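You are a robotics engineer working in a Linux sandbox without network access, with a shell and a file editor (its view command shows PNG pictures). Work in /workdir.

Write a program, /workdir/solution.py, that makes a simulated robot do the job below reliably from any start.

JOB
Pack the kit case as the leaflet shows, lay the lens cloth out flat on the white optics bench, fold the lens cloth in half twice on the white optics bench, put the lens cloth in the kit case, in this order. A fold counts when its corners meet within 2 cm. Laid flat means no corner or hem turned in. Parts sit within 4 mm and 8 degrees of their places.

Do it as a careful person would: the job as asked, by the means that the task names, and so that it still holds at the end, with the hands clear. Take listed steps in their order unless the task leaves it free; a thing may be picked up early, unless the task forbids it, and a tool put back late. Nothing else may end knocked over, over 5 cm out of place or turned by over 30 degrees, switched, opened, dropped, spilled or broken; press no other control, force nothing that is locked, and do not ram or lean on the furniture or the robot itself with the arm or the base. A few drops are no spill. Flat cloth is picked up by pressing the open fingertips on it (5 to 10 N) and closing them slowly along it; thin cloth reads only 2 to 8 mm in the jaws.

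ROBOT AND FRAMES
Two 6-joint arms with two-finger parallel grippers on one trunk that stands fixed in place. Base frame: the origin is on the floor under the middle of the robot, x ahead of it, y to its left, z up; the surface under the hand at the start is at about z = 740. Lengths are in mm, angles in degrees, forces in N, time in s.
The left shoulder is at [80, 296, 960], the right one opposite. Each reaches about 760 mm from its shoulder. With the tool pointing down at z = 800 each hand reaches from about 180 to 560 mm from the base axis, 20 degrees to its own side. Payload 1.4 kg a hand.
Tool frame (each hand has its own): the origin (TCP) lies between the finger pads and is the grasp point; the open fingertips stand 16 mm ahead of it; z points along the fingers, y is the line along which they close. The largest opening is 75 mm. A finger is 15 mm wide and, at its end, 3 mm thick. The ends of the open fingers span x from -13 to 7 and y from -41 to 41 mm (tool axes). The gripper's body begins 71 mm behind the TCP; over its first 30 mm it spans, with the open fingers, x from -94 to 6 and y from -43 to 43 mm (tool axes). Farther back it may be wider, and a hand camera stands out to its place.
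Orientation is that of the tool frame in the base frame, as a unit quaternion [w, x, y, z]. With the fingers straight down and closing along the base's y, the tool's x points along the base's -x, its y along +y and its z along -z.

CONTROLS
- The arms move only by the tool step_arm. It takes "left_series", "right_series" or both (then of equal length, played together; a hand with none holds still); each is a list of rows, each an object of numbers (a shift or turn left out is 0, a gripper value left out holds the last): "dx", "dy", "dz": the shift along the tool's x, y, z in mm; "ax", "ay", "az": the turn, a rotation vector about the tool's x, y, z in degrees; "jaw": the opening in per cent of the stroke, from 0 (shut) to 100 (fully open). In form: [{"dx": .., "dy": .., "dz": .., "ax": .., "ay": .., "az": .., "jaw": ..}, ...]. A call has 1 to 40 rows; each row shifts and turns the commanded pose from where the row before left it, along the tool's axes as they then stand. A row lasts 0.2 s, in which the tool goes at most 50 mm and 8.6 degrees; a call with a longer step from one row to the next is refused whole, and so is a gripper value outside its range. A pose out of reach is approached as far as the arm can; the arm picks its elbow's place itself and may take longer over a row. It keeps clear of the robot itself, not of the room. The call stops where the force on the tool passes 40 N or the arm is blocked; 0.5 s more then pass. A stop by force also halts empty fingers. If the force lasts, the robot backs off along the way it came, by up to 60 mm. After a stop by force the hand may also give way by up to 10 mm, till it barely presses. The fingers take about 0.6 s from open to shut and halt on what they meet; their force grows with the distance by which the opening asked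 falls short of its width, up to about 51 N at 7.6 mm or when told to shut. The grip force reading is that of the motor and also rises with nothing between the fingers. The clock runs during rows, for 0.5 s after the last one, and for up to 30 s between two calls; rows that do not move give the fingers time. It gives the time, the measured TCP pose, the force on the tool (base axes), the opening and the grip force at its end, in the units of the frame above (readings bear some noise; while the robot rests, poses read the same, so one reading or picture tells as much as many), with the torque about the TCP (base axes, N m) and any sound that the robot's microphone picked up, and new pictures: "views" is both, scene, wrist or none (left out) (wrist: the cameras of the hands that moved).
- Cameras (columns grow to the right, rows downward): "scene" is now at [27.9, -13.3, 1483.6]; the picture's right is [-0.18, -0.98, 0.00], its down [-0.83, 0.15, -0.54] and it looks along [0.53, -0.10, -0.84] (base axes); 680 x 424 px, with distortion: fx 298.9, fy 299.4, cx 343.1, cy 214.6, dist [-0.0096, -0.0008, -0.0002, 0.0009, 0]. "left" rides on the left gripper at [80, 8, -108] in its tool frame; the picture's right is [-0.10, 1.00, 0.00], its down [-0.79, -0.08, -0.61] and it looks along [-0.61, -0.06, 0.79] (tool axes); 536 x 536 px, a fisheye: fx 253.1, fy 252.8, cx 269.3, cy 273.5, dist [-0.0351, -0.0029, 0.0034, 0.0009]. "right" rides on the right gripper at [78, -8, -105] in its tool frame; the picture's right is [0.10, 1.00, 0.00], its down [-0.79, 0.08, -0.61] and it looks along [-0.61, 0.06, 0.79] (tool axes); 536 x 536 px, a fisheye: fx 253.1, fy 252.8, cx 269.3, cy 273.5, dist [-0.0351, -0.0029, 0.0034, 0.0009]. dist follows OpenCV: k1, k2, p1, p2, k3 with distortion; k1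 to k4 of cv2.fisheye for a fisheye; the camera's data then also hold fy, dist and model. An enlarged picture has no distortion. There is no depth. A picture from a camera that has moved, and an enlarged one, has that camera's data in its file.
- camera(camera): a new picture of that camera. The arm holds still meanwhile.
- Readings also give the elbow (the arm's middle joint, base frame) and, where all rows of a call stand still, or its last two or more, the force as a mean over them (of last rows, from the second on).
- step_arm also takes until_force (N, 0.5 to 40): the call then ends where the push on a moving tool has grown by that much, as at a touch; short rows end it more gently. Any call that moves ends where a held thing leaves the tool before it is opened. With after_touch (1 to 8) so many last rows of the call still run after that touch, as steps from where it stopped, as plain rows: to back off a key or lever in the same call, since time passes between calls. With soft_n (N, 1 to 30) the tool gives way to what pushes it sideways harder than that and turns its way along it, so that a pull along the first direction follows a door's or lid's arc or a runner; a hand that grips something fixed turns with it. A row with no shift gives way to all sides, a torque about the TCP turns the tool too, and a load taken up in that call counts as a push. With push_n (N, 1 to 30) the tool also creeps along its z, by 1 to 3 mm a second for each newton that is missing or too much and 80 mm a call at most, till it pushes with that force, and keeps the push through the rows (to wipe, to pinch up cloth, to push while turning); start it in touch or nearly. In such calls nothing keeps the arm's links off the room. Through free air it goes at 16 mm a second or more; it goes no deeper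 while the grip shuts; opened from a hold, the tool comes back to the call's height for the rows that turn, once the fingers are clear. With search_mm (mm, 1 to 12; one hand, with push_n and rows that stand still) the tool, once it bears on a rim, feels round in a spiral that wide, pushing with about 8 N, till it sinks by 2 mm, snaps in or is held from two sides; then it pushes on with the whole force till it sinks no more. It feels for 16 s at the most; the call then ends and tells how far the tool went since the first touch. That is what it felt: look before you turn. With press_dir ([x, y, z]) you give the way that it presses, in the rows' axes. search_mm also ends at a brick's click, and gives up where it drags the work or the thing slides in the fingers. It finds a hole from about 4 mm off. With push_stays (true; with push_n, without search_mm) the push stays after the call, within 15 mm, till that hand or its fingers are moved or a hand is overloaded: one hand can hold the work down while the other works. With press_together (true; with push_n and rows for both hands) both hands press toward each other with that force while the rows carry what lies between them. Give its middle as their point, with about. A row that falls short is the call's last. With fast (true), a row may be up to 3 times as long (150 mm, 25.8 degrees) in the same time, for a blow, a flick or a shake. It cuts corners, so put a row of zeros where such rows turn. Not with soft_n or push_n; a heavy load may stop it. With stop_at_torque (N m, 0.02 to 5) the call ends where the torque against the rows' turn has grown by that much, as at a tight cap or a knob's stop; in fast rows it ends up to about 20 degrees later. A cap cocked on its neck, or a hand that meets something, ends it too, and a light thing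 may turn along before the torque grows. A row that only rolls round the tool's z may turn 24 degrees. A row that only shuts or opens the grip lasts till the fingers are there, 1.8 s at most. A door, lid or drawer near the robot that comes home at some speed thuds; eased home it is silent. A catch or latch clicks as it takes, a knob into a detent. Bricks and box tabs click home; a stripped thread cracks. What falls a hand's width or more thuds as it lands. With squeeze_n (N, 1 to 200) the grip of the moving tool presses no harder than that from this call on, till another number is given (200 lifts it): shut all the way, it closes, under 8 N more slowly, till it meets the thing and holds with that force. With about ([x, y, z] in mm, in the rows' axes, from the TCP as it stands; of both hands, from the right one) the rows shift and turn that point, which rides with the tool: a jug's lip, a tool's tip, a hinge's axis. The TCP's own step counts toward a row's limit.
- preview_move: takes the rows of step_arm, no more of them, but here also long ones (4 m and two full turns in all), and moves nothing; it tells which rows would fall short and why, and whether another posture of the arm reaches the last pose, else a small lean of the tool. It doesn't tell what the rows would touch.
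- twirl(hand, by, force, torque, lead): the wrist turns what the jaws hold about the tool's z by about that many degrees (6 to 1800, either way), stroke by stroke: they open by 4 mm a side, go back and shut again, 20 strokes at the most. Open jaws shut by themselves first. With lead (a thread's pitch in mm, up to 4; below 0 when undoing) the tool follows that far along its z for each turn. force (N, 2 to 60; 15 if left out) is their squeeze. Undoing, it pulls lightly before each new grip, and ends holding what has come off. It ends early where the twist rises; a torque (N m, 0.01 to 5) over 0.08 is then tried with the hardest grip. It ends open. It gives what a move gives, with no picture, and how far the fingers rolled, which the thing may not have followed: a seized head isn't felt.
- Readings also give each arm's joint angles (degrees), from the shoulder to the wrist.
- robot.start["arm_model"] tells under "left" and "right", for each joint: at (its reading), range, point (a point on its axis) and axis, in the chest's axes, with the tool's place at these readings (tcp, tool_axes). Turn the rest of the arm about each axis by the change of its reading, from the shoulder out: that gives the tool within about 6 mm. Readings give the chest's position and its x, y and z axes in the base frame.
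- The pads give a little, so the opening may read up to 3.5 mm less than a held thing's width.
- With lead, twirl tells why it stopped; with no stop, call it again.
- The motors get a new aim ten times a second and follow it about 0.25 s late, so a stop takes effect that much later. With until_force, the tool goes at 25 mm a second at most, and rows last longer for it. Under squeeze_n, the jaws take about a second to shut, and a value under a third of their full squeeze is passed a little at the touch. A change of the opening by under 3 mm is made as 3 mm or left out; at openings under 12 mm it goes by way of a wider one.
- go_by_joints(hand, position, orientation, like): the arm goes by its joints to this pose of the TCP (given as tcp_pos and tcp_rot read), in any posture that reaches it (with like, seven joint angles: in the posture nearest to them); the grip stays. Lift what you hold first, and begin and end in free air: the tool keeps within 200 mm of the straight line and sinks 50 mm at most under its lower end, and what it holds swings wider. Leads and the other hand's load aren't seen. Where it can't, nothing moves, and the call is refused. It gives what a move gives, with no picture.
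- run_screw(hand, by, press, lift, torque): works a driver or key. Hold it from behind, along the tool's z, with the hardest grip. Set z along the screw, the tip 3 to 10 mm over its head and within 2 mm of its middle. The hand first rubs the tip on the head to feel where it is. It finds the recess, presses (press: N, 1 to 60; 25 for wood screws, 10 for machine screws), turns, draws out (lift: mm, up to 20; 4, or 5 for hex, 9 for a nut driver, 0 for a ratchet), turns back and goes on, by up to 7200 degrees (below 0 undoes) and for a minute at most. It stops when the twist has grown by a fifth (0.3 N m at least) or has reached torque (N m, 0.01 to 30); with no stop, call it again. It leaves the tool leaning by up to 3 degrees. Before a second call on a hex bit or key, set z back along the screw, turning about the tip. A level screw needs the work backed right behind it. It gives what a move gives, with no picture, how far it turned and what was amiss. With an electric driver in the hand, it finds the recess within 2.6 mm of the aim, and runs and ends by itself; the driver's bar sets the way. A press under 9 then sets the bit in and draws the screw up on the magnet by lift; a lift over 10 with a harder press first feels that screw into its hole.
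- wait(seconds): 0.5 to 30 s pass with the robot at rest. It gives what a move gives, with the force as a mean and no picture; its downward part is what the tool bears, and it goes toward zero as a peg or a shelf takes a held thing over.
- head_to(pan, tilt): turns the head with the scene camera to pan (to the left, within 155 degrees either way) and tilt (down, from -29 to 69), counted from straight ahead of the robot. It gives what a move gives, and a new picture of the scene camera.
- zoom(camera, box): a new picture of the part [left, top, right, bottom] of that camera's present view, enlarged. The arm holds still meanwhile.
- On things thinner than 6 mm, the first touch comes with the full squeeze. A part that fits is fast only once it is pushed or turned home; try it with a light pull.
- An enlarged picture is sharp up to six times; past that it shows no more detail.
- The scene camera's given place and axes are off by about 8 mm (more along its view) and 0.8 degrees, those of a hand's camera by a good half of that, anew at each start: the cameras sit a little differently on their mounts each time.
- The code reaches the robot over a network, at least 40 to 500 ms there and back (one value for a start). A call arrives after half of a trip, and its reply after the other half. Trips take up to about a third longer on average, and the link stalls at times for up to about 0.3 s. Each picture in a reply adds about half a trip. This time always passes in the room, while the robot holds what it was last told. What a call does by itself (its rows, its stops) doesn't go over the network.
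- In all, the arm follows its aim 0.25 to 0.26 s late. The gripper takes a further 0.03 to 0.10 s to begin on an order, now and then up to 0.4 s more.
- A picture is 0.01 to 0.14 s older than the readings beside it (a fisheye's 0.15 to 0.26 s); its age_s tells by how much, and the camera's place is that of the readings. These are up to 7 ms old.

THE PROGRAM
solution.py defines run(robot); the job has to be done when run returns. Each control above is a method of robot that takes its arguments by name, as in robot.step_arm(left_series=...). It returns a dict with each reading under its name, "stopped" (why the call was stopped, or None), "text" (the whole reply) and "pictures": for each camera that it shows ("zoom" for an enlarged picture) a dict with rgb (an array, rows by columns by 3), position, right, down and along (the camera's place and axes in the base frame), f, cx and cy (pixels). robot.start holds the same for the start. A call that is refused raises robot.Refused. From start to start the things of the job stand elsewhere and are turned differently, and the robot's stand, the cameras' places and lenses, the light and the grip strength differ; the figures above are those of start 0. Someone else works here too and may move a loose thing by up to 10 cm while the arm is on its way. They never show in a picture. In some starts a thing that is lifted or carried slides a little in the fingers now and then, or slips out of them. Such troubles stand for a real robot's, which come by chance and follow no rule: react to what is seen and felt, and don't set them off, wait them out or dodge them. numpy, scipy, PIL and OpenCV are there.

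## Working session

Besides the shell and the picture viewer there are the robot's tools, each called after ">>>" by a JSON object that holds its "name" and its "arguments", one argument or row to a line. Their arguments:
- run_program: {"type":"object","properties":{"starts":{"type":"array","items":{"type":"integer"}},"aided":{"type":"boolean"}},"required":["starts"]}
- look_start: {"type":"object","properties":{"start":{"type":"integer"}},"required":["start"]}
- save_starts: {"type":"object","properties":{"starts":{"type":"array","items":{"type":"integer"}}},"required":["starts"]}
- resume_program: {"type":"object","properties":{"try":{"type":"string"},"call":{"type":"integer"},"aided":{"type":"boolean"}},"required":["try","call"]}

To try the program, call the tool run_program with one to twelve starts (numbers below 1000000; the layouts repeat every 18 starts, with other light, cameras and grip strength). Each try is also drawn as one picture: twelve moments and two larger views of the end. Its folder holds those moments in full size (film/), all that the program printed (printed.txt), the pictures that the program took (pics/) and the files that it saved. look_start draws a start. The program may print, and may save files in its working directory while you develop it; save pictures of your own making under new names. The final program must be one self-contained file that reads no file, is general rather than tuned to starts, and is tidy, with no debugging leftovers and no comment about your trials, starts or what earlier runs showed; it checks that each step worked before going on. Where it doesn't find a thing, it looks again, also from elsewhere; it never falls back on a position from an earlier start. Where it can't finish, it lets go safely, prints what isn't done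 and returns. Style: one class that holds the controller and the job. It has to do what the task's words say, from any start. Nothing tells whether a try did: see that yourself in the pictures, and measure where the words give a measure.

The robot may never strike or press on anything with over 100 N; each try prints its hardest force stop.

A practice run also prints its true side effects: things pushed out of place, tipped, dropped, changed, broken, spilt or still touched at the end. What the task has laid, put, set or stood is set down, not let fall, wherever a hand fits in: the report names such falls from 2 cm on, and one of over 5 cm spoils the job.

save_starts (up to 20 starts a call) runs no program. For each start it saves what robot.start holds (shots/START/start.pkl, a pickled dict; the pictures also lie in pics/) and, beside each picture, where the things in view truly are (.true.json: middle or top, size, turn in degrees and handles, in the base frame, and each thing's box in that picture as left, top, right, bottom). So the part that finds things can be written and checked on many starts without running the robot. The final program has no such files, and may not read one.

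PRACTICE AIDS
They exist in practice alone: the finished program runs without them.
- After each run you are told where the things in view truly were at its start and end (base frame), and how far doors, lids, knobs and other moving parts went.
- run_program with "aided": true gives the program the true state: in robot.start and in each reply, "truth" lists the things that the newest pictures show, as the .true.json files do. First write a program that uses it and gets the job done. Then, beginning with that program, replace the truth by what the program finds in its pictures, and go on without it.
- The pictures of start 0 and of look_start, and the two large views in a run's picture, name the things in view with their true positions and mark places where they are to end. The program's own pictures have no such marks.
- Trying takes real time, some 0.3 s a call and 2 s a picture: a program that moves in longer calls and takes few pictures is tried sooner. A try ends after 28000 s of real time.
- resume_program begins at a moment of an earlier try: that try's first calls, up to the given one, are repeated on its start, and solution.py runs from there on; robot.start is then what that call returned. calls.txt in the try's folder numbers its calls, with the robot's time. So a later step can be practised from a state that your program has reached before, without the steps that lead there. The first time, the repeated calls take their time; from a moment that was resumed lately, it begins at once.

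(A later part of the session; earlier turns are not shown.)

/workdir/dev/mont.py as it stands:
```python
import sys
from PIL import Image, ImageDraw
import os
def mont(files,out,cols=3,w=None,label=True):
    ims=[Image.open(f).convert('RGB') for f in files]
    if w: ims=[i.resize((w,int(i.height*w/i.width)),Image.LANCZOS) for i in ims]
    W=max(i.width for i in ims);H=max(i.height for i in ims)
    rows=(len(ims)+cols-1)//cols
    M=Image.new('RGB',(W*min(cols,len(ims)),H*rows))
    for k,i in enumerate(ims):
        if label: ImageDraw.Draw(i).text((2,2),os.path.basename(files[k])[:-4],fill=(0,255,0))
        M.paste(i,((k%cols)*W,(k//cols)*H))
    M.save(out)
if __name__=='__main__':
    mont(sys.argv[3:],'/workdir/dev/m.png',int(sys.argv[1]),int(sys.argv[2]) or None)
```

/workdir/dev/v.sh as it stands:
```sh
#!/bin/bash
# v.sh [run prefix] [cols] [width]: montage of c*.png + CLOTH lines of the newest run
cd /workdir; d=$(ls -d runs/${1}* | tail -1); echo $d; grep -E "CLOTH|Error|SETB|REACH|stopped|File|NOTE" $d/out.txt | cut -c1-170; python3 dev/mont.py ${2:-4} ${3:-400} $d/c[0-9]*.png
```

```bash
cd /workdir; dev/v.sh "" 3 500
```

```text
runs/014_start4
CLOTH 159 start [[327, 179, 747], [328, -102, 753], [506, -131, 743], [551, 163, 741]] 0.77 764.00 sides [281. 181. 297. 225.] 
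CLOTH 166 pinched [[335, 179, 745], [342, -101, 751], [499, -118, 741], [553, 161, 741]] 0.77 772.00 sides [280. 158. 284. 219.] 
CLOTH 168 up [[335, 179, 745], [342, -101, 751], [508, -126, 746], [556, 161, 741]] 0.77 772.00 sides [280. 168. 291. 222.] 
169 t341/28 l [319.5 191.8 761.4] yaw -135 tilt 40 F [0 0 2] op 0.0  REACH  
169 t341/28 r [320.9 -91.7 758.8] yaw -230 tilt 40 F [-1  1  0] op 0.0  REACH  
CLOTH 170 down [[333, 179, 743], [337, -102, 752], [508, -126, 746], [556, 161, 741]] 0.77 772.00 sides [281. 173. 291. 224.] 
172 t344/33 l [318.9 191.9 761.6] yaw -135 tilt 40 F [ 1 -1  1] op 9.9  REACH  
172 t344/33 r [312.6 -98.6 761.2] yaw -230 tilt 40 F [2 0 1] op 9.9  REACH  
CLOTH 173 open [[326, 183, 743], [345, -101, 752], [508, -126, 746], [556, 161, 741]] 0.78 772.00 sides [285. 165. 291. 231.] 
174 t345/36 l [319.  191.5 761.7] yaw -135 tilt 40 F [0 0 0] op 9.9  REACH  
174 t345/36 r [312.  -96.9 764.2] yaw -226 tilt 41 F [ 0 -1 -2] op 9.9  REACH  
CLOTH 175 free [[326, 183, 743], [345, -101, 752], [508, -126, 746], [556, 161, 741]] 0.78 772.00 sides [285. 165. 291. 231.] 
```

View /workdir/dev/m.png

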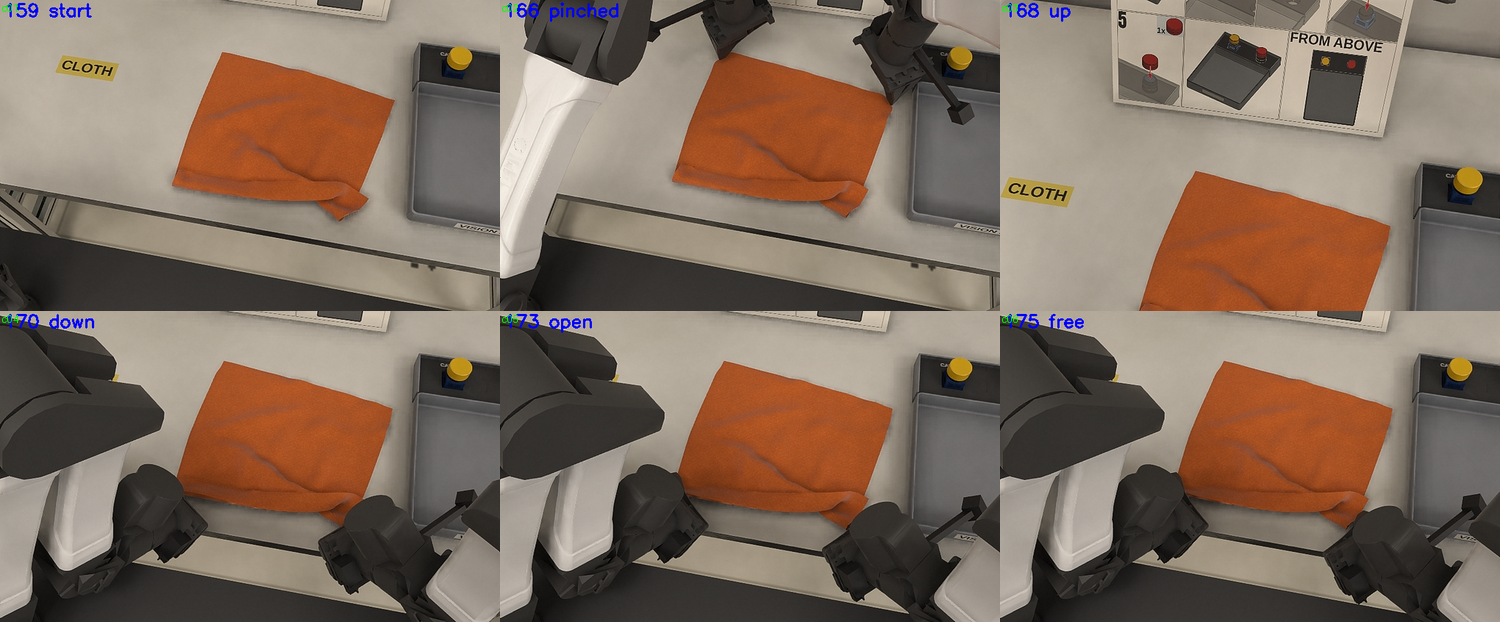

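```bash
cd /workdir; ls; ls src exp dev runs; wc -l src/*
```

```text
__pycache__
dev
exp
pics
runs
shots
solution.py
src
start0
dev:
a1.pkl
a1.py
a2.py
a3.pkl
a3.py
a4.pkl
a4.py
a5.py
a6.pkl
a6.py
a7.py
ed.py
kin0.py
lib.py
m.png
m0.png
m1.png
mk.sh
mont.py
o1.txt
summ.py
t1.py
t2.py
t3.py
t4.py
t5.py
v.sh
vis0.py

exp:
base.py
dev.py
e1.py
e10.py
e2.py
e3.py
e4.py
e5.py
e6.py
e7.py
e8.py
e9.py

runs:
002_start0
003_start0
004_start0
004_start12
004_start3
004_start9
005_start9
006_start1
006_start10
006_start16
007_start3
007_start9
008_start9
009_start0
009_start1
009_start10
009_start16
009_start2
009_start4
010_start1
010_start10
010_start4
011_start4
012_start4
013_start4
014_start4

src:
00_head.py
10_core.py
20_motion.py
30_find.py
40_pack.py
50_cloth.py
  268 src/00_head.py
  369 src/10_core.py
  119 src/20_motion.py
  117 src/30_find.py
  252 src/40_pack.py
   33 src/50_cloth.py
 1158 total
```

```bash
cd /workdir; cat src/00_head.py src/10_core.py
```

```text
"""Packs the vision kit, then spreads the lens cloth, folds it twice and stows it in the case.

The arms' readings are off by degrees, so one Kalman filter holds the errors of arms and cameras
together with the poses of all things. It is fed with outlines seen in the pictures.
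Lengths are in mm and angles in degrees, joint angles in radians. Poses are 4 x 4 matrices.
"""
import itertools

import cv2
import numpy as np
from scipy import ndimage

BENCH = 740.0
SIDE = {"left": 1, "right": -1}
UP = np.array([0.0, 0.0, 1.0])


def unit(v):
    v = np.asarray(v, float)
    return v / (np.linalg.norm(v, axis=-1, keepdims=True) + 1e-12)


def length(v):
    return np.linalg.norm(v, axis=-1)


def heading(v):
    return np.degrees(np.arctan2(v[1], v[0]))


def toward(angle):
    return np.array([np.cos(np.radians(angle)), np.sin(np.radians(angle)), 0.0])


def wrap(angle, period=360.0):
    return (angle + period / 2) % period - period / 2


def at_height(point, z):
    return np.array([point[0], point[1], z], float)


def turn(vector):
    return cv2.Rodrigues(np.radians(np.asarray(vector, float)))[0]


def turn_vector(matrix):
    return np.degrees(cv2.Rodrigues(np.ascontiguousarray(matrix))[0].ravel())


def frame(position=(0, 0, 0), axes=None):
    pose = np.eye(4)
    pose[:3, 3] = position
    if axes is not None:
        pose[:3, :3] = axes
    return pose


def nudge(six):
    return frame(six[:3], turn(six[3:]))


def inverse(pose):
    return frame(-pose[:3, 3] @ pose[:3, :3], pose[:3, :3].T)


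def apply(pose, points):
    return np.asarray(points, float) @ pose[:3, :3].T + pose[:3, 3]


def shifted(pose, shift):
    return frame(pose[:3, 3] + shift, pose[:3, :3])


def gap(start, end):
    """The shift and the turn, in base axes, that lead from one pose to another."""
    return end[:3, 3] - start[:3, 3], turn_vector(end[:3, :3] @ start[:3, :3].T)


def blend(start, end, share):
    shift, twist = gap(start, end)
    return frame(start[:3, 3] + share * shift, turn(share * twist) @ start[:3, :3])


def tool_axes(yaw, tilt=0.0, roll=0.0):
    """Fingers down; tilt swings their tips toward the heading yaw, roll to the left of it."""
    return turn(UP * yaw) @ turn([roll, 0, 0]) @ turn([0, 180 - tilt, 0])


def ring(radius, z):
    angles = np.linspace(0, 2 * np.pi, 32, endpoint=False)
    return np.c_[radius * np.cos(angles), radius * np.sin(angles), np.full(32, z)]


def box(xs, ys, zs):
    return np.array(list(itertools.product(xs, ys, zs)), float)


def filled(piece):
    """Points all over a convex piece."""
    pairs = np.array(list(itertools.combinations(piece, 2)))
    return np.concatenate([piece] + [share * pairs[:, 0] + (1 - share) * pairs[:, 1] for share in (0.25, 0.5, 0.75)])


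def outside_box(points, low, high):
    """How far points lie outside of a box; below 0 they are inside."""
    beyond = np.maximum(np.asarray(low) - points, points - np.asarray(high))
    return length(beyond.clip(0)) + beyond.max(-1).clip(max=0)


# Things are unions of convex pieces. Their origin is the middle of the underside.
SHAPES = {
    "case": [box((-148, 148), (-110, 110), (0, 34))],
    "camera": [box((-14.4, 14.4), (-14.4, 14.4), (0, 37.9)), np.r_[ring(13.7, 38), ring(13.7, 50)]],
    "lens": [np.r_[ring(16.6, 0), ring(17.05, 30), ring(17.05, 44), ring(14.2, 50)]],
    "dust cap": [np.r_[ring(17.1, 0), ring(17.1, 15), ring(16.1, 16)]],
    "lens cap": [np.r_[ring(18, 0), ring(18, 15), ring(17, 16)]],
}
# The straight stretches of the case's rim: middle of the outer edge, heading outward, half length.
CASE_RIM = [((148, 0), 0, 106), ((110, 110), 90, 34), ((110, -110), -90, 34), ((-38, 109.7), 90, 98),
            ((-38, -109.7), -90, 98), ((-147.7, 0), 180, 98), ((71.7, 0), 0, 98)]
PARTS = ("camera", "lens", "dust cap", "lens cap")
CAPS = {"dust cap": "camera", "lens cap": "lens"}
HEIGHT = {name: max(piece[:, 2].max() for piece in pieces) for name, pieces in SHAPES.items()}
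# Where each part belongs: on which thing, and where in that thing's frame.
SEATS = {"camera": ("case", (108, 53.5, 4)), "lens": ("case", (108, -53.5, 4)),
         "dust cap": ("camera", (0, 0, 46)), "lens cap": ("lens", (0, 0, 44))}
DEPTH = {"camera": 24, "lens": 24, "dust cap": 4, "lens cap": 6}
TRAY = (-38, 0, 4)
FOAM = 28.0
WIDTH = {"camera": 29, "lens": 34, "dust cap": 34, "lens cap": 36}
HUES = {"lens cap": (0, 11), "cloth": (21, 9), "dust cap": (46, 12), "camera": (220, 18)}

# Coarse brightness patterns in cells of 30 mm: the leaflet's print and the case amid the bench.
LEAFLET_PRINT = ("88888888888889 89869968977985 97799999999988 84477585489678 75686556567557 "
                 "78768778777668 88878435883369 86786443884469 64674447884468 65578768875578")
CASE_PRINT = "999999999 " + "911111119 " * 3 + "933333339 " * 7 + "777777777 999999999"
LEAFLET_SLOPE = np.array([0.454, 0, 0.891])

# The gripper in its tool frame; a finger's y counts from its pad outward.
FINGER_END = np.r_[box((-5.5, 5.5), (0.2, 2), (16,)), box((-8, 7), (0.2, 2.5), (14,)),
                   box((-31,), (1.1, 6.9), (-9,)), box((7,), (0.2, 6.9), (-9,))]
FINGER_ROOT = np.r_[box((-33, 8), (-1, 8), (-8,)), box((-94, 8), (-1, 35), (-70,))]
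GRIPPER = [box((-96, 10), (-50, 50), (-105, -68)), box((-80, -10), (-34, 34), (-200, -100))]
TIP = np.array([0.0, 0.0, 16.0])
SHOULDER = np.array([60.0, 300.0, 960.0])
LINKS = (264.0, 252.3, 74.0)
WRIST_TO_TCP = np.array([44.5, 0.0, 166.2])
STIFFNESS = np.array([80e3, 80e3, 80e3, 10e3, 10e3, 10e3])  # N mm per radian
MID_POSTURE = np.array([0.0, 0.5, 1.2, 0.9, 0.0, 0.0])


def joints(hand, pose):
    """Joint angles for a tool pose: yaw, three pitches, wrist swing and roll."""
    x, z = pose[:3, 0], pose[:3, 2]
    wrist = apply(pose, -WRIST_TO_TCP) - SHOULDER * [1, SIDE[hand], 1]
    yaw = np.arctan2(wrist[1], wrist[0])
    out = np.array([np.cos(yaw), np.sin(yaw), 0])
    across = np.array([-out[1], out[0], 0])
    last = np.arctan2(z @ out, z[2]) % (2 * np.pi)
    reach, rise = wrist @ out - 20 - LINKS[2] * np.sin(last), wrist[2] - LINKS[2] * np.cos(last)
    upper, fore = LINKS[:2]
    elbow = np.arccos(np.clip((reach ** 2 + rise ** 2 - upper ** 2 - fore ** 2) / (2 * upper * fore), -1, 1))
    lift = np.arctan2(reach, rise) - np.arctan2(fore * np.sin(elbow), upper + fore * np.cos(elbow))
    unrolled = np.cos(last) * out - np.sin(last) * UP
    roll = np.arctan2(-unrolled @ pose[:3, 1], unrolled @ x)
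    return np.array([yaw, lift, elbow, last - lift - elbow, np.arcsin(np.clip(z @ across, -1, 1)), roll])


def chain(hand, q):
    """The tool pose for these joint angles, and a point and the axis of each joint."""
    out = np.array([np.cos(q[0]), np.sin(q[0]), 0])
    across = np.array([-out[1], out[0], 0])
    points = [SHOULDER * [1, SIDE[hand], 1]]
    points.append(points[0] + 20 * out)
    for pitch, link in zip(np.cumsum(q[1:4]), LINKS):
        along = np.sin(pitch) * out + np.cos(pitch) * UP
        points.append(points[-1] + link * along)
    x = np.cos(pitch) * out - np.sin(pitch) * UP
    y, z = np.cos(q[4]) * across - np.sin(q[4]) * along, np.cos(q[4]) * along + np.sin(q[4]) * across
    axes = np.array([np.cos(q[5]) * x + np.sin(q[5]) * y, np.cos(q[5]) * y - np.sin(q[5]) * x, z]).T
    pose = frame(points[-1] + axes @ WRIST_TO_TCP, axes)
    return pose, np.array(points + points[-1:]), np.array([UP, across, across, across, -x, z])


def slack(hand, pose):
    """How many degrees the tightest joint is from its limit in this pose."""
    q = np.degrees(joints(hand, pose))
    return min(q[2] - 18, 152 - q[2], q[1] + 60, 86 - abs(q[3]), 80 - abs(q[4]), 115 - abs(q[5]))


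def to_pixels(view, points):
    """Projects points that are given in the camera's own frame."""
    x, y, z = np.moveaxis(points, -1, 0)
    k = view.get("dist", (0, 0, 0, 0))
    radius = np.hypot(x, y) + 1e-9
    if view.get("model") == "fisheye":
        t = np.minimum(np.arctan2(radius, z), 1.6)
        scale = t * (1 + k[0] * t ** 2 + k[1] * t ** 4 + k[2] * t ** 6 + k[3] * t ** 8) / radius
    else:
        t = np.minimum(radius / np.maximum(z, 1e-3), 2.0)
        scale = t * (1 + k[0] * t ** 2 + k[1] * t ** 4) / radius
    return np.stack([view["cx"] - 0.5 + view["f"] * x * scale,
                     view["cy"] - 0.5 + view.get("fy", view["f"]) * y * scale], -1)


def to_rays(view, pixels):
    """Unit rays through pixels, in the camera's own frame."""
    pixels = np.asarray(pixels, float)
    x = (pixels[..., 0] + 0.5 - view["cx"]) / view["f"]
    y = (pixels[..., 1] + 0.5 - view["cy"]) / view.get("fy", view["f"])
    fisheye = view.get("model") == "fisheye"
    k = view.get("dist", (0, 0, 0, 0))
    t = radius = np.hypot(x, y) + 1e-9
    for _ in range(6):
        t = radius / (1 + k[0] * t ** 2 + k[1] * t ** 4 + fisheye * (k[2] * t ** 6 + k[3] * t ** 8))
    angle = t if fisheye else np.arctan(t)
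    return np.stack([x / radius * np.sin(angle), y / radius * np.sin(angle), np.cos(angle)], -1)


def in_picture(view, pixels, margin=4):
    size = np.array(view["rgb"].shape[1::-1])
    inside = ((pixels > margin) & (pixels < size - 1 - margin)).all(-1)
    if view.get("model") == "fisheye":
        inside &= length(pixels - [view["cx"], view["cy"]]) < size[0] / 2 - 6 - margin
    return inside


def sample(image, pixels, order=1):
    return ndimage.map_coordinates(image, [pixels[..., 1], pixels[..., 0]], order=order, mode="nearest")


def blur(image, sigma):
    return cv2.GaussianBlur(np.asarray(image, np.float32), (0, 0), sigma)


def disc(radius):
    return cv2.getStructuringElement(cv2.MORPH_ELLIPSE, (2 * int(radius) + 1,) * 2)


def coloured(view, name):
    """Which pixels have the colour of this thing."""
    if "hsv" not in view:
        view["hsv"] = cv2.split(cv2.cvtColor(blur(view["rgb"] / 255.0, 0.6), cv2.COLOR_RGB2HSV))
    hue, saturation, value = view["hsv"]
    if name in HUES:
        return (np.abs(wrap(hue - HUES[name][0])) < HUES[name][1]) & (saturation > 0.42) & (value > 0.1)
    white = np.percentile(value[::4, ::4], 85)
    return value < 0.36 * white if name == "lens" else (value > 0.6 * white) & (saturation < 0.27)


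def grid(xs, ys, z=BENCH):
    return np.stack(np.meshgrid(xs, ys, [z], indexing="ij"), -1)[:, :, 0].astype(float)


def silhouette(corners):
    """The corners of a convex piece that lie on its outline as seen from the origin, in order."""
    axis = unit(unit(corners).mean(0))
    right = unit(np.cross([0.01, 1, 0.02], axis))
    flat = np.c_[corners @ right, corners @ np.cross(axis, right)] / np.maximum(corners @ axis, 1)[:, None]
    return cv2.convexHull((1000 * flat).astype(np.float32), returnPoints=False)[:, 0]


def beyond_outline(rim, rays):
    """The angle (radians) by which rays pass outside of an outline; below 0 they hit the piece."""
    return -(rays @ unit(np.cross(rim, np.roll(rim, -1, 0))).T).min(-1)


class Setback(Exception):
    """A step did not work out and has to be begun again."""


class KitPacker:
    def __init__(self, robot):
        self.robot = robot
        self.reply = robot.start
        self.random = np.random.default_rng(0)
        self.mean, self.cov, self.slots = np.zeros(0), np.zeros((0, 0)), {}
        self.things, self.clicked = {}, set()
        self.leaflet = self.front_edge = None
        self.aim = {hand: self.read_pose(hand) for hand in SIDE}
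        self.aim_known = {hand: True for hand in SIDE}
        self.posture = {hand: joints(hand, self.aim[hand]) for hand in SIDE}
        self.scene = self.view(robot.start, "scene")
        self.reset("scene mount", [6, 6, 10, 0.6, 0.6, 0.6])
        for hand in SIDE:
            self.reset(hand + " mount", [3, 3, 5, 0.4, 0.4, 0.4])
            self.reset(hand + " zero", [1.5, 1.5, 2.5, 2.5, 2.5, 1.5])
            self.reset(hand + " gain", [0.6, 1, 1, 1, 0.6, 0.3])
            self.reset(hand + " base", [10, 6, 5, 0.4, 0.8, 0.2])
            self.reset(hand + " play", self.PLAY)

    # ------------------------------------------------------------------ calls and pictures

    def call(self, control, **arguments):
        reply = getattr(self.robot, control)(**arguments)
        if "left_tcp_pos" in reply:
            self.reply = reply
            for hand in SIDE:
                posture = joints(hand, self.read_pose(hand))
                self.forget_play(hand, length(posture - self.posture[hand]))
                self.posture[hand] = posture
        return reply

    def read_pose(self, hand):
        w, *xyz = self.reply[hand + "_tcp_rot"]
        angle = 2 * np.degrees(np.arctan2(length(xyz), w))
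        return frame(self.reply[hand + "_tcp_pos"], turn(unit(xyz) * angle))

    def opening(self, hand):
        return self.reply[hand + "_opening"]

    @staticmethod
    def view(reply, camera, key=None):
        return dict(reply["pictures"][key or camera], camera=camera)

    def picture(self, camera):
        return self.view(self.call("camera", camera=camera), camera)

    def face(self, point):
        way = np.asarray(point) - [0, 0, self.scene["position"][2]]
        tilt = np.clip(np.degrees(np.arctan2(-way[2], length(way[:2]) - 30)), 0, 66)
        self.scene = self.view(self.call("head_to", pan=float(heading(way)), tilt=float(tilt)), "scene")

    def close_up(self, points):
        """An enlarged picture of the scene camera that just holds these points."""
        if not in_picture(self.scene, self.project(self.scene, points), 12).all():
            self.face(np.mean(points, 0))
        pixels = self.project(self.scene, points)
        size = np.array(self.scene["rgb"].shape[1::-1])
        half = size / 2 * np.clip((np.ptp(pixels, axis=0) / size).max(), 1 / 7, 1)
        middle = np.clip((pixels.min(0) + pixels.max(0)) / 2, half, size - half)
        edges = [int(round(v)) for v in np.r_[middle - half, middle + half]]
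        return self.view(self.call("zoom", camera="scene", box=edges), "scene", "zoom")

    # ------------------------------------------------------------------ the filter

    PLAY = np.array([1.0, 1.0, 1.0, 0.25, 0.25, 0.25])

    def reset(self, name, spread):
        """Starts the six error terms of this name anew."""
        if name not in self.slots:
            self.slots[name] = np.arange(6) + len(self.mean)
            self.mean, self.cov = np.pad(self.mean, (0, 6)), np.pad(self.cov, (0, 6))
        slot = self.slots[name]
        self.mean[slot] = self.cov[slot] = self.cov[:, slot] = 0
        self.doubt(name, spread)

    def doubt(self, name, spread):
        slot = self.slots[name]
        self.cov[slot, slot] += np.square(spread)

    def belief(self):
        return self.mean.copy(), self.cov.copy(), dict(self.things), dict(self.slots)

    def restore(self, belief):
        self.mean, self.cov, self.things, self.slots = (item.copy() for item in belief)

    def forget_play(self, hand, travel):
        """What the arm's model leaves unexplained holds only near the posture where it was seen."""
        slot, kept = self.slots[hand + " play"], np.exp(-travel / 0.7)
        self.mean[slot] *= kept
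< truncated lines 363-372 >
...n):
        zero, gain, base, play = (mean[self.slots[hand + term]] for term in (" zero", " gain", " base", " play"))
        pose = chain(hand, posture + np.radians(zero + gain * (posture - MID_POSTURE)))[0]
        foot = SHOULDER * [1, SIDE[hand], 1]
        return shifted(nudge(base) @ shifted(pose, -foot), foot) @ nudge(play)

    def pose(self, name, mean=None):
        """The true pose of a hand or a thing."""
        mean = self.mean if mean is None else mean
        if name is None:
            return np.eye(4)
        if name in SIDE:
            return self.true_pose(name, self.posture[name], mean)
        parent, pose = self.things[name]
        return self.pose(parent, mean) @ pose @ nudge(mean[self.slots[name]])

    def place(self, name):
        return self.pose(name)[:3, 3]

    def terms(self, name):
        """The filter's entries on which the pose of a hand or a thing depends."""
        if name in SIDE:
            return [i for term in (" zero", " gain", " base", " play") for i in self.slots[name + term]]
        return list(self.slots[name]) + self.terms(self.things[name][0]) if name in self.things else []

    def eye(self, view, mean=None):
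        """The true pose of the camera that took a picture; a hand must not have moved since."""
        mean = self.mean if mean is None else mean
        camera = view["camera"]
        if "mount" not in view:
            axes = turn(turn_vector(np.array([view["right"], view["down"], view["along"]], float).T))
            view["mount"] = frame(view["position"], axes)
            if camera in SIDE:
                view["mount"] = inverse(self.read_pose(camera)) @ view["mount"]
        carrier = self.pose(camera if camera in SIDE else None, mean)
        return carrier @ view["mount"] @ nudge(mean[self.slots[camera + " mount"]])

    def project(self, view, points):
        return to_pixels(view, apply(inverse(self.eye(view)), points))

    def on_level(self, view, pixels, z=BENCH):
        """Where the rays through these pixels meet a level plane."""
        eye = self.eye(view)
        rays = to_rays(view, pixels) @ eye[:3, :3].T
        return eye[:3, 3] + rays * ((z - eye[2, 3]) / np.minimum(rays[..., 2:], -1e-3))

    def absorb(self, terms, step, information):
        """Takes over a fit that moved these terms by step and gained this information on them."""
        prior = self.cov[np.ix_(terms, terms)]
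        link = self.cov[:, terms]
        self.mean = self.mean + link @ np.linalg.solve(prior + 1e-9 * np.eye(len(terms)), step)
        self.cov = self.cov - link @ np.linalg.solve(np.eye(len(terms)) + information @ prior, information) @ link.T
        self.cov = (self.cov + self.cov.T) / 2

    # ------------------------------------------------------------------ outlines

    def pieces(self, name):
        """The convex pieces of a thing or of a hand's finger ends, in its own frame."""
        if name in SIDE:
            return [(FINGER_END + [0, self.opening(name) / 2, 0]) * [1, side, 1] for side in (1, -1)]
        return SHAPES[name]

    def hand_bulk(self, hand, opening):
        """Generous convex pieces round a gripper and, last, its camera, in the tool frame."""
        roots = [(FINGER_ROOT + [0, opening / 2, 0]) * [1, side, 1] for side in (1, -1)]
        return roots + GRIPPER + [box((-10, 108), 8 * SIDE[hand] + np.array([-15, 15]), (-140, -98))]

    def robot_bulk(self, camera):
        """Convex pieces of the robot that may hide things from a camera, in the base frame."""
        bulk = []
        for hand in SIDE:
            pieces = self.hand_bulk(hand, self.opening(hand))
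            bulk += [apply(self.pose(hand), piece) for piece in (pieces[:-1] if hand == camera else pieces)]
            if hand != camera:
                points, cube = chain(hand, self.posture[hand])[1], box(*[(-48, 48)] * 3)
                bulk += [np.r_[cube + a, cube + b, cube + a + 50 * UP] for a, b in zip(points[1:4], points[2:5])]
        return bulk

    def hidden(self, view, points):
        """Which points the robot or the leaflet hides in a picture."""
        from_base = inverse(self.eye(view))
        rays = unit(apply(from_base, points))
        sheet = apply(self.leaflet, [up * LEAFLET_SLOPE + [0, y, 0] for up in (30, 300) for y in (-210, 210)])
        rims = [apply(from_base, piece) for piece in self.robot_bulk(view["camera"]) + [sheet]]
        return np.any([beyond_outline(rim[silhouette(rim)], rays) < 0 for rim in rims], 0)

    @staticmethod
    def case_marks(eye, focal):
        """Edges on the case's rim; the foot of the case is lost in its shadow."""
        marks = []
        for middle, angle, half in CASE_RIM:
            along, by_foam = toward(angle - 90), middle == CASE_RIM[-1][0]
            for point in at_height(middle, 34) + np.arange(-half, half, 6.0)[:, None] * along:
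                wall = focal * 34 * (eye - point) @ toward(angle) / length(eye - point) ** 2
                if wall < 0:
                    marks.append((point, -along if by_foam else along, "dark"))
                elif wall > 5:
                    marks.append((point - 1.4 * toward(angle), along, "ridge"))
        return marks

    @staticmethod
    def lens_marks(eye, shaded):
        """The edge of the lens's glass and its bright ring, which also show against the dark case."""
        marks = []
        for angle in range(0, 360, 10):
            out, along = toward(angle), toward(angle - 90)
            if unit(eye - 50 * UP)[2] > 0.65 and not shaded:
                marks.append((11.7 * out + 50 * UP, along, "blue"))
            if unit(eye - 17 * out - 30 * UP) @ out > 0.2:
                marks.append((17 * out + 29.5 * UP, along, "ridge"))
        return marks

    @staticmethod
    def outline_marks(rim):
        sides = np.roll(rim, -1, 0) - rim
        run = np.r_[0, np.cumsum(length(sides))]
        marks = np.arange(0.5, run[-1], 2.5)
        return [(rim[i] + unit(sides[i]) * (mark - run[i]), unit(sides[i]), "dark")
                for mark, i in zip(marks, np.searchsorted(run, marks) - 1)]

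    def outline(self, view, names, mean):
        """Points on the free edges of these things: owner, place and tangent in its frame, kind of edge."""
        from_base = inverse(self.eye(view, mean))
        rims = []
        for name in list(self.things) + list(SIDE):
            relative = from_base @ self.pose(name, mean)
            for number, piece in enumerate(self.pieces(name)):
                rims.append((name, number, relative, piece[silhouette(apply(relative, piece))]))
        bulk = [apply(inverse(self.eye(view)), piece) for piece in self.robot_bulk(view["camera"])]
        screens = [(name, apply(relative, rim)) for name, _, relative, rim in rims]
        screens += [(None, piece[silhouette(piece)]) for piece in bulk]
        columns = []
        for index, (name, number, relative, rim) in enumerate(rims):
            if name not in names:
                continue
            eye = inverse(relative)[:3, 3]
            marks = self.case_marks(eye, view["f"]) if name == "case" else self.outline_marks(rim)
            if name == "lens":
                marks += self.lens_marks(eye, self.things[name][0] in SIDE)
            points, along, kind = map(np.array, zip(*marks))
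            seen, kind = apply(relative, points), kind.astype("U5")
            free = in_picture(view, to_pixels(view, seen))
            for other, (screen_name, screen) in enumerate(screens):
                apart = beyond_outline(screen, unit(seen)) > 3 / view["f"]
                if name in CAPS and screen_name in ("case", CAPS[name]):
                    kind[~apart] = "warm"
                elif name in PARTS and screen_name == "case":
                    kind[~apart & ((name, number) == ("camera", 0))] = "blue"
                    free &= apart | (kind != "dark") & (apply(self.pose(name, mean), points)[:, 2] > BENCH + FOAM)
                elif other != index:
                    free &= apart
            columns.append((np.full(free.sum(), names.index(name)), points[free], along[free], kind[free]))
        return [np.concatenate(column) for column in zip(*columns)]

    @staticmethod
    def shades(view):
        """For each kind of edge an image that rises outward across it, or peaks on it if it is a ridge."""
        if "shades" not in view:
            light = blur((view["rgb"] / 255.0) ** 2.2, 0.7)
            light /= np.percentile(light[::4, ::4], 90, axis=(0, 1)).astype(np.float32) + 1e-3
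            red, _, blue = cv2.split(light)
            view["shades"] = {"dark": light.min(2), "ridge": np.sqrt(light.min(2) + 0.01), "warm": blue - red,
                              "blue": 2 * blur(np.sqrt(red + 0.05) - np.sqrt(blue + 0.05), 0.7)}
        return view["shades"]

    def find_edges(self, view, pixels, normals, kind, reach):
        """How far along each normal the nearest strong edge of its kind lies, and whether there is one."""
        steps = np.arange(-reach.max() - 4, reach.max() + 4.1, 0.5)
        track = pixels[:, None] + normals[:, None] * steps[:, None]
        profile = np.zeros(track.shape[:2])
        for key, image in self.shades(view).items():
            profile[kind == key] = sample(image, track[kind == key])
        inner, middle, outer = profile[:, :-12], profile[:, 6:-6], profile[:, 12:]
        strength = profile[:, 8:-4] - profile[:, 4:-8]
        strength = np.where(kind[:, None] == "ridge", 1.5 * (middle - np.maximum(inner, outer)), strength)
        steps = steps[6:-6]
        near = np.exp(-0.5 * (steps / (1.3 * reach[:, None])) ** 2) * (np.abs(steps) <= reach[:, None])
        best, rows = np.clip(np.argmax(strength * near, 1), 1, len(steps) - 2), np.arange(len(pixels))
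        before, peak, after = (strength[rows, best + i] for i in (-1, 0, 1))
        fraction = np.clip(0.25 * (before - after) / np.minimum(before - 2 * peak + after, -1e-6), -0.5, 0.5)
        clear = (kind != "dark") | (outer[rows, best] > 1.5 * inner[rows, best])
        return steps[best] + fraction, clear & (peak > 0.04)

    def match(self, view, names, terms, start, reaches):
        """Pulls the outlines onto the picture's edges, searching less widely each round."""
        def relatives(mean):
            from_base = inverse(self.eye(view, mean))
            return np.array([(from_base @ self.pose(name, mean))[:3] for name in names])

        def moved(step):
            mean = self.mean.copy()
            mean[terms] += step
            return mean

        prior = self.cov[np.ix_(terms, terms)]
        stiffness = np.linalg.inv(prior + 1e-9 * np.eye(len(terms)))
        step = start
        slopes = np.array([relatives(moved(step + 0.01 * e)) for e in np.eye(len(terms))])
        slopes = (slopes - relatives(moved(step))) / 0.01
        for number, widest in enumerate(reaches):
            if number % 2 == 0:
                owner, places, tangents, kind = self.outline(view, names, moved(step))
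                if len(owner) < 6:
                    return None
                places = np.c_[places, np.ones(len(owner))]
                shifts = np.einsum("tnij,nj->nit", slopes[:, owner], places)
            relative = relatives(moved(step))[owner]
            seen = np.einsum("nij,nj->ni", relative, places)
            pixels = to_pixels(view, seen)
            lens = np.stack([to_pixels(view, seen + 0.01 * e) - pixels for e in np.eye(3)], -1) / 0.01
            normals = unit(np.einsum("nij,njk,nk->ni", lens, relative[:, :, :3], tangents))[:, ::-1] * [1, -1]
            flow = lens @ shifts
            jacobian = np.einsum("ni,nit->nt", normals, flow)
            noise = np.hypot(0.5, 0.45 * view["f"] / length(seen))
            spread = np.sqrt(((jacobian @ prior) * jacobian).sum(1))
            reach = np.minimum(3 * spread, widest) + 2.5 * noise
            offset, found = self.find_edges(view, pixels, normals, kind, reach)
            for _ in range(4):
                weight = found / (1 + (offset / (0.4 * reach)) ** 2) ** 2 / (0.7 * reach) ** 2
                information = jacobian.T @ (jacobian * weight[:, None])
                change = np.linalg.solve(information + stiffness, jacobian.T @ (weight * offset) - stiffness @ step)
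                step, offset = step + change, offset - jacobian @ change
        hit = found & (np.abs(offset) < 1.3 * noise)
        counts = {name: (int(hit[owner == i].sum()), int((owner == i).sum())) for i, name in enumerate(names)}
        return dict(step=step, information=information, counts=counts, pixels=pixels, normals=normals, flow=flow,
                    kind=kind, score=hit.sum() - 0.3 * (~hit).sum() - 0.3 * step @ stiffness @ step)

    def likely_starts(self, view, terms, fit, count):
        """Draws from the filter's doubt the steps that lay the outlines best on the blurred picture."""
        values, vectors = np.linalg.eigh(self.cov[np.ix_(terms, terms)])
        steps = 1.2 * (self.random.normal(size=(3000, len(terms))) * np.sqrt(np.maximum(values, 0))) @ vectors.T
        pixels = fit["pixels"][::2] + np.einsum("nit,st->sni", fit["flow"][::2], steps)
        across = 5 * fit["normals"][::2]
        image = blur(self.shades(view)["dark"], 4)
        score = np.clip(sample(image, pixels + across, 0) - sample(image, pixels - across, 0), -0.1, 0.3).sum(1)
        return steps[np.argsort(-score)[:count]]

    def observe(self, view, names=None, starts=0):
        """Fits the outlines of things to a picture and updates the filter.

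        Returns for each thing in view the share of its outline that was found. Things that do not
        fit are left out of the update. With starts, that many other first guesses are tried too.
        """
        own = [view["camera"]] if view["camera"] in SIDE else []
        names = list(self.things if names is None else names)
        names += [hand for hand in own if self.reply[hand + "_grip_force"] < 5]
        shares = {}
        while names:
            terms = set(self.slots[view["camera"] + " mount"])
            terms = sorted(terms.union(*(self.terms(name) for name in names + own)))
            guesses = [np.zeros(len(terms))]
            if starts:
                first = self.match(view, names, terms, guesses[0], (0,))
                guesses += list(self.likely_starts(view, terms, first, starts)) if first else []
            fits = [self.match(view, names, terms, guess, (14, 10, 6, 3, 1, 0, 0)) for guess in guesses]
            fit = max(filter(None, fits), key=lambda f: f["score"], default=None)
            if fit is None:
                break
            shares.update({name: hits / count for name, (hits, count) in fit["counts"].items() if count >= 8})
            wrong = [name for name in names if shares.get(name, 1) < 0.45]
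            if not wrong:
                self.absorb(terms, fit["step"], fit["information"])
                break
            names = [name for name in names if name not in wrong]
        return shares
```

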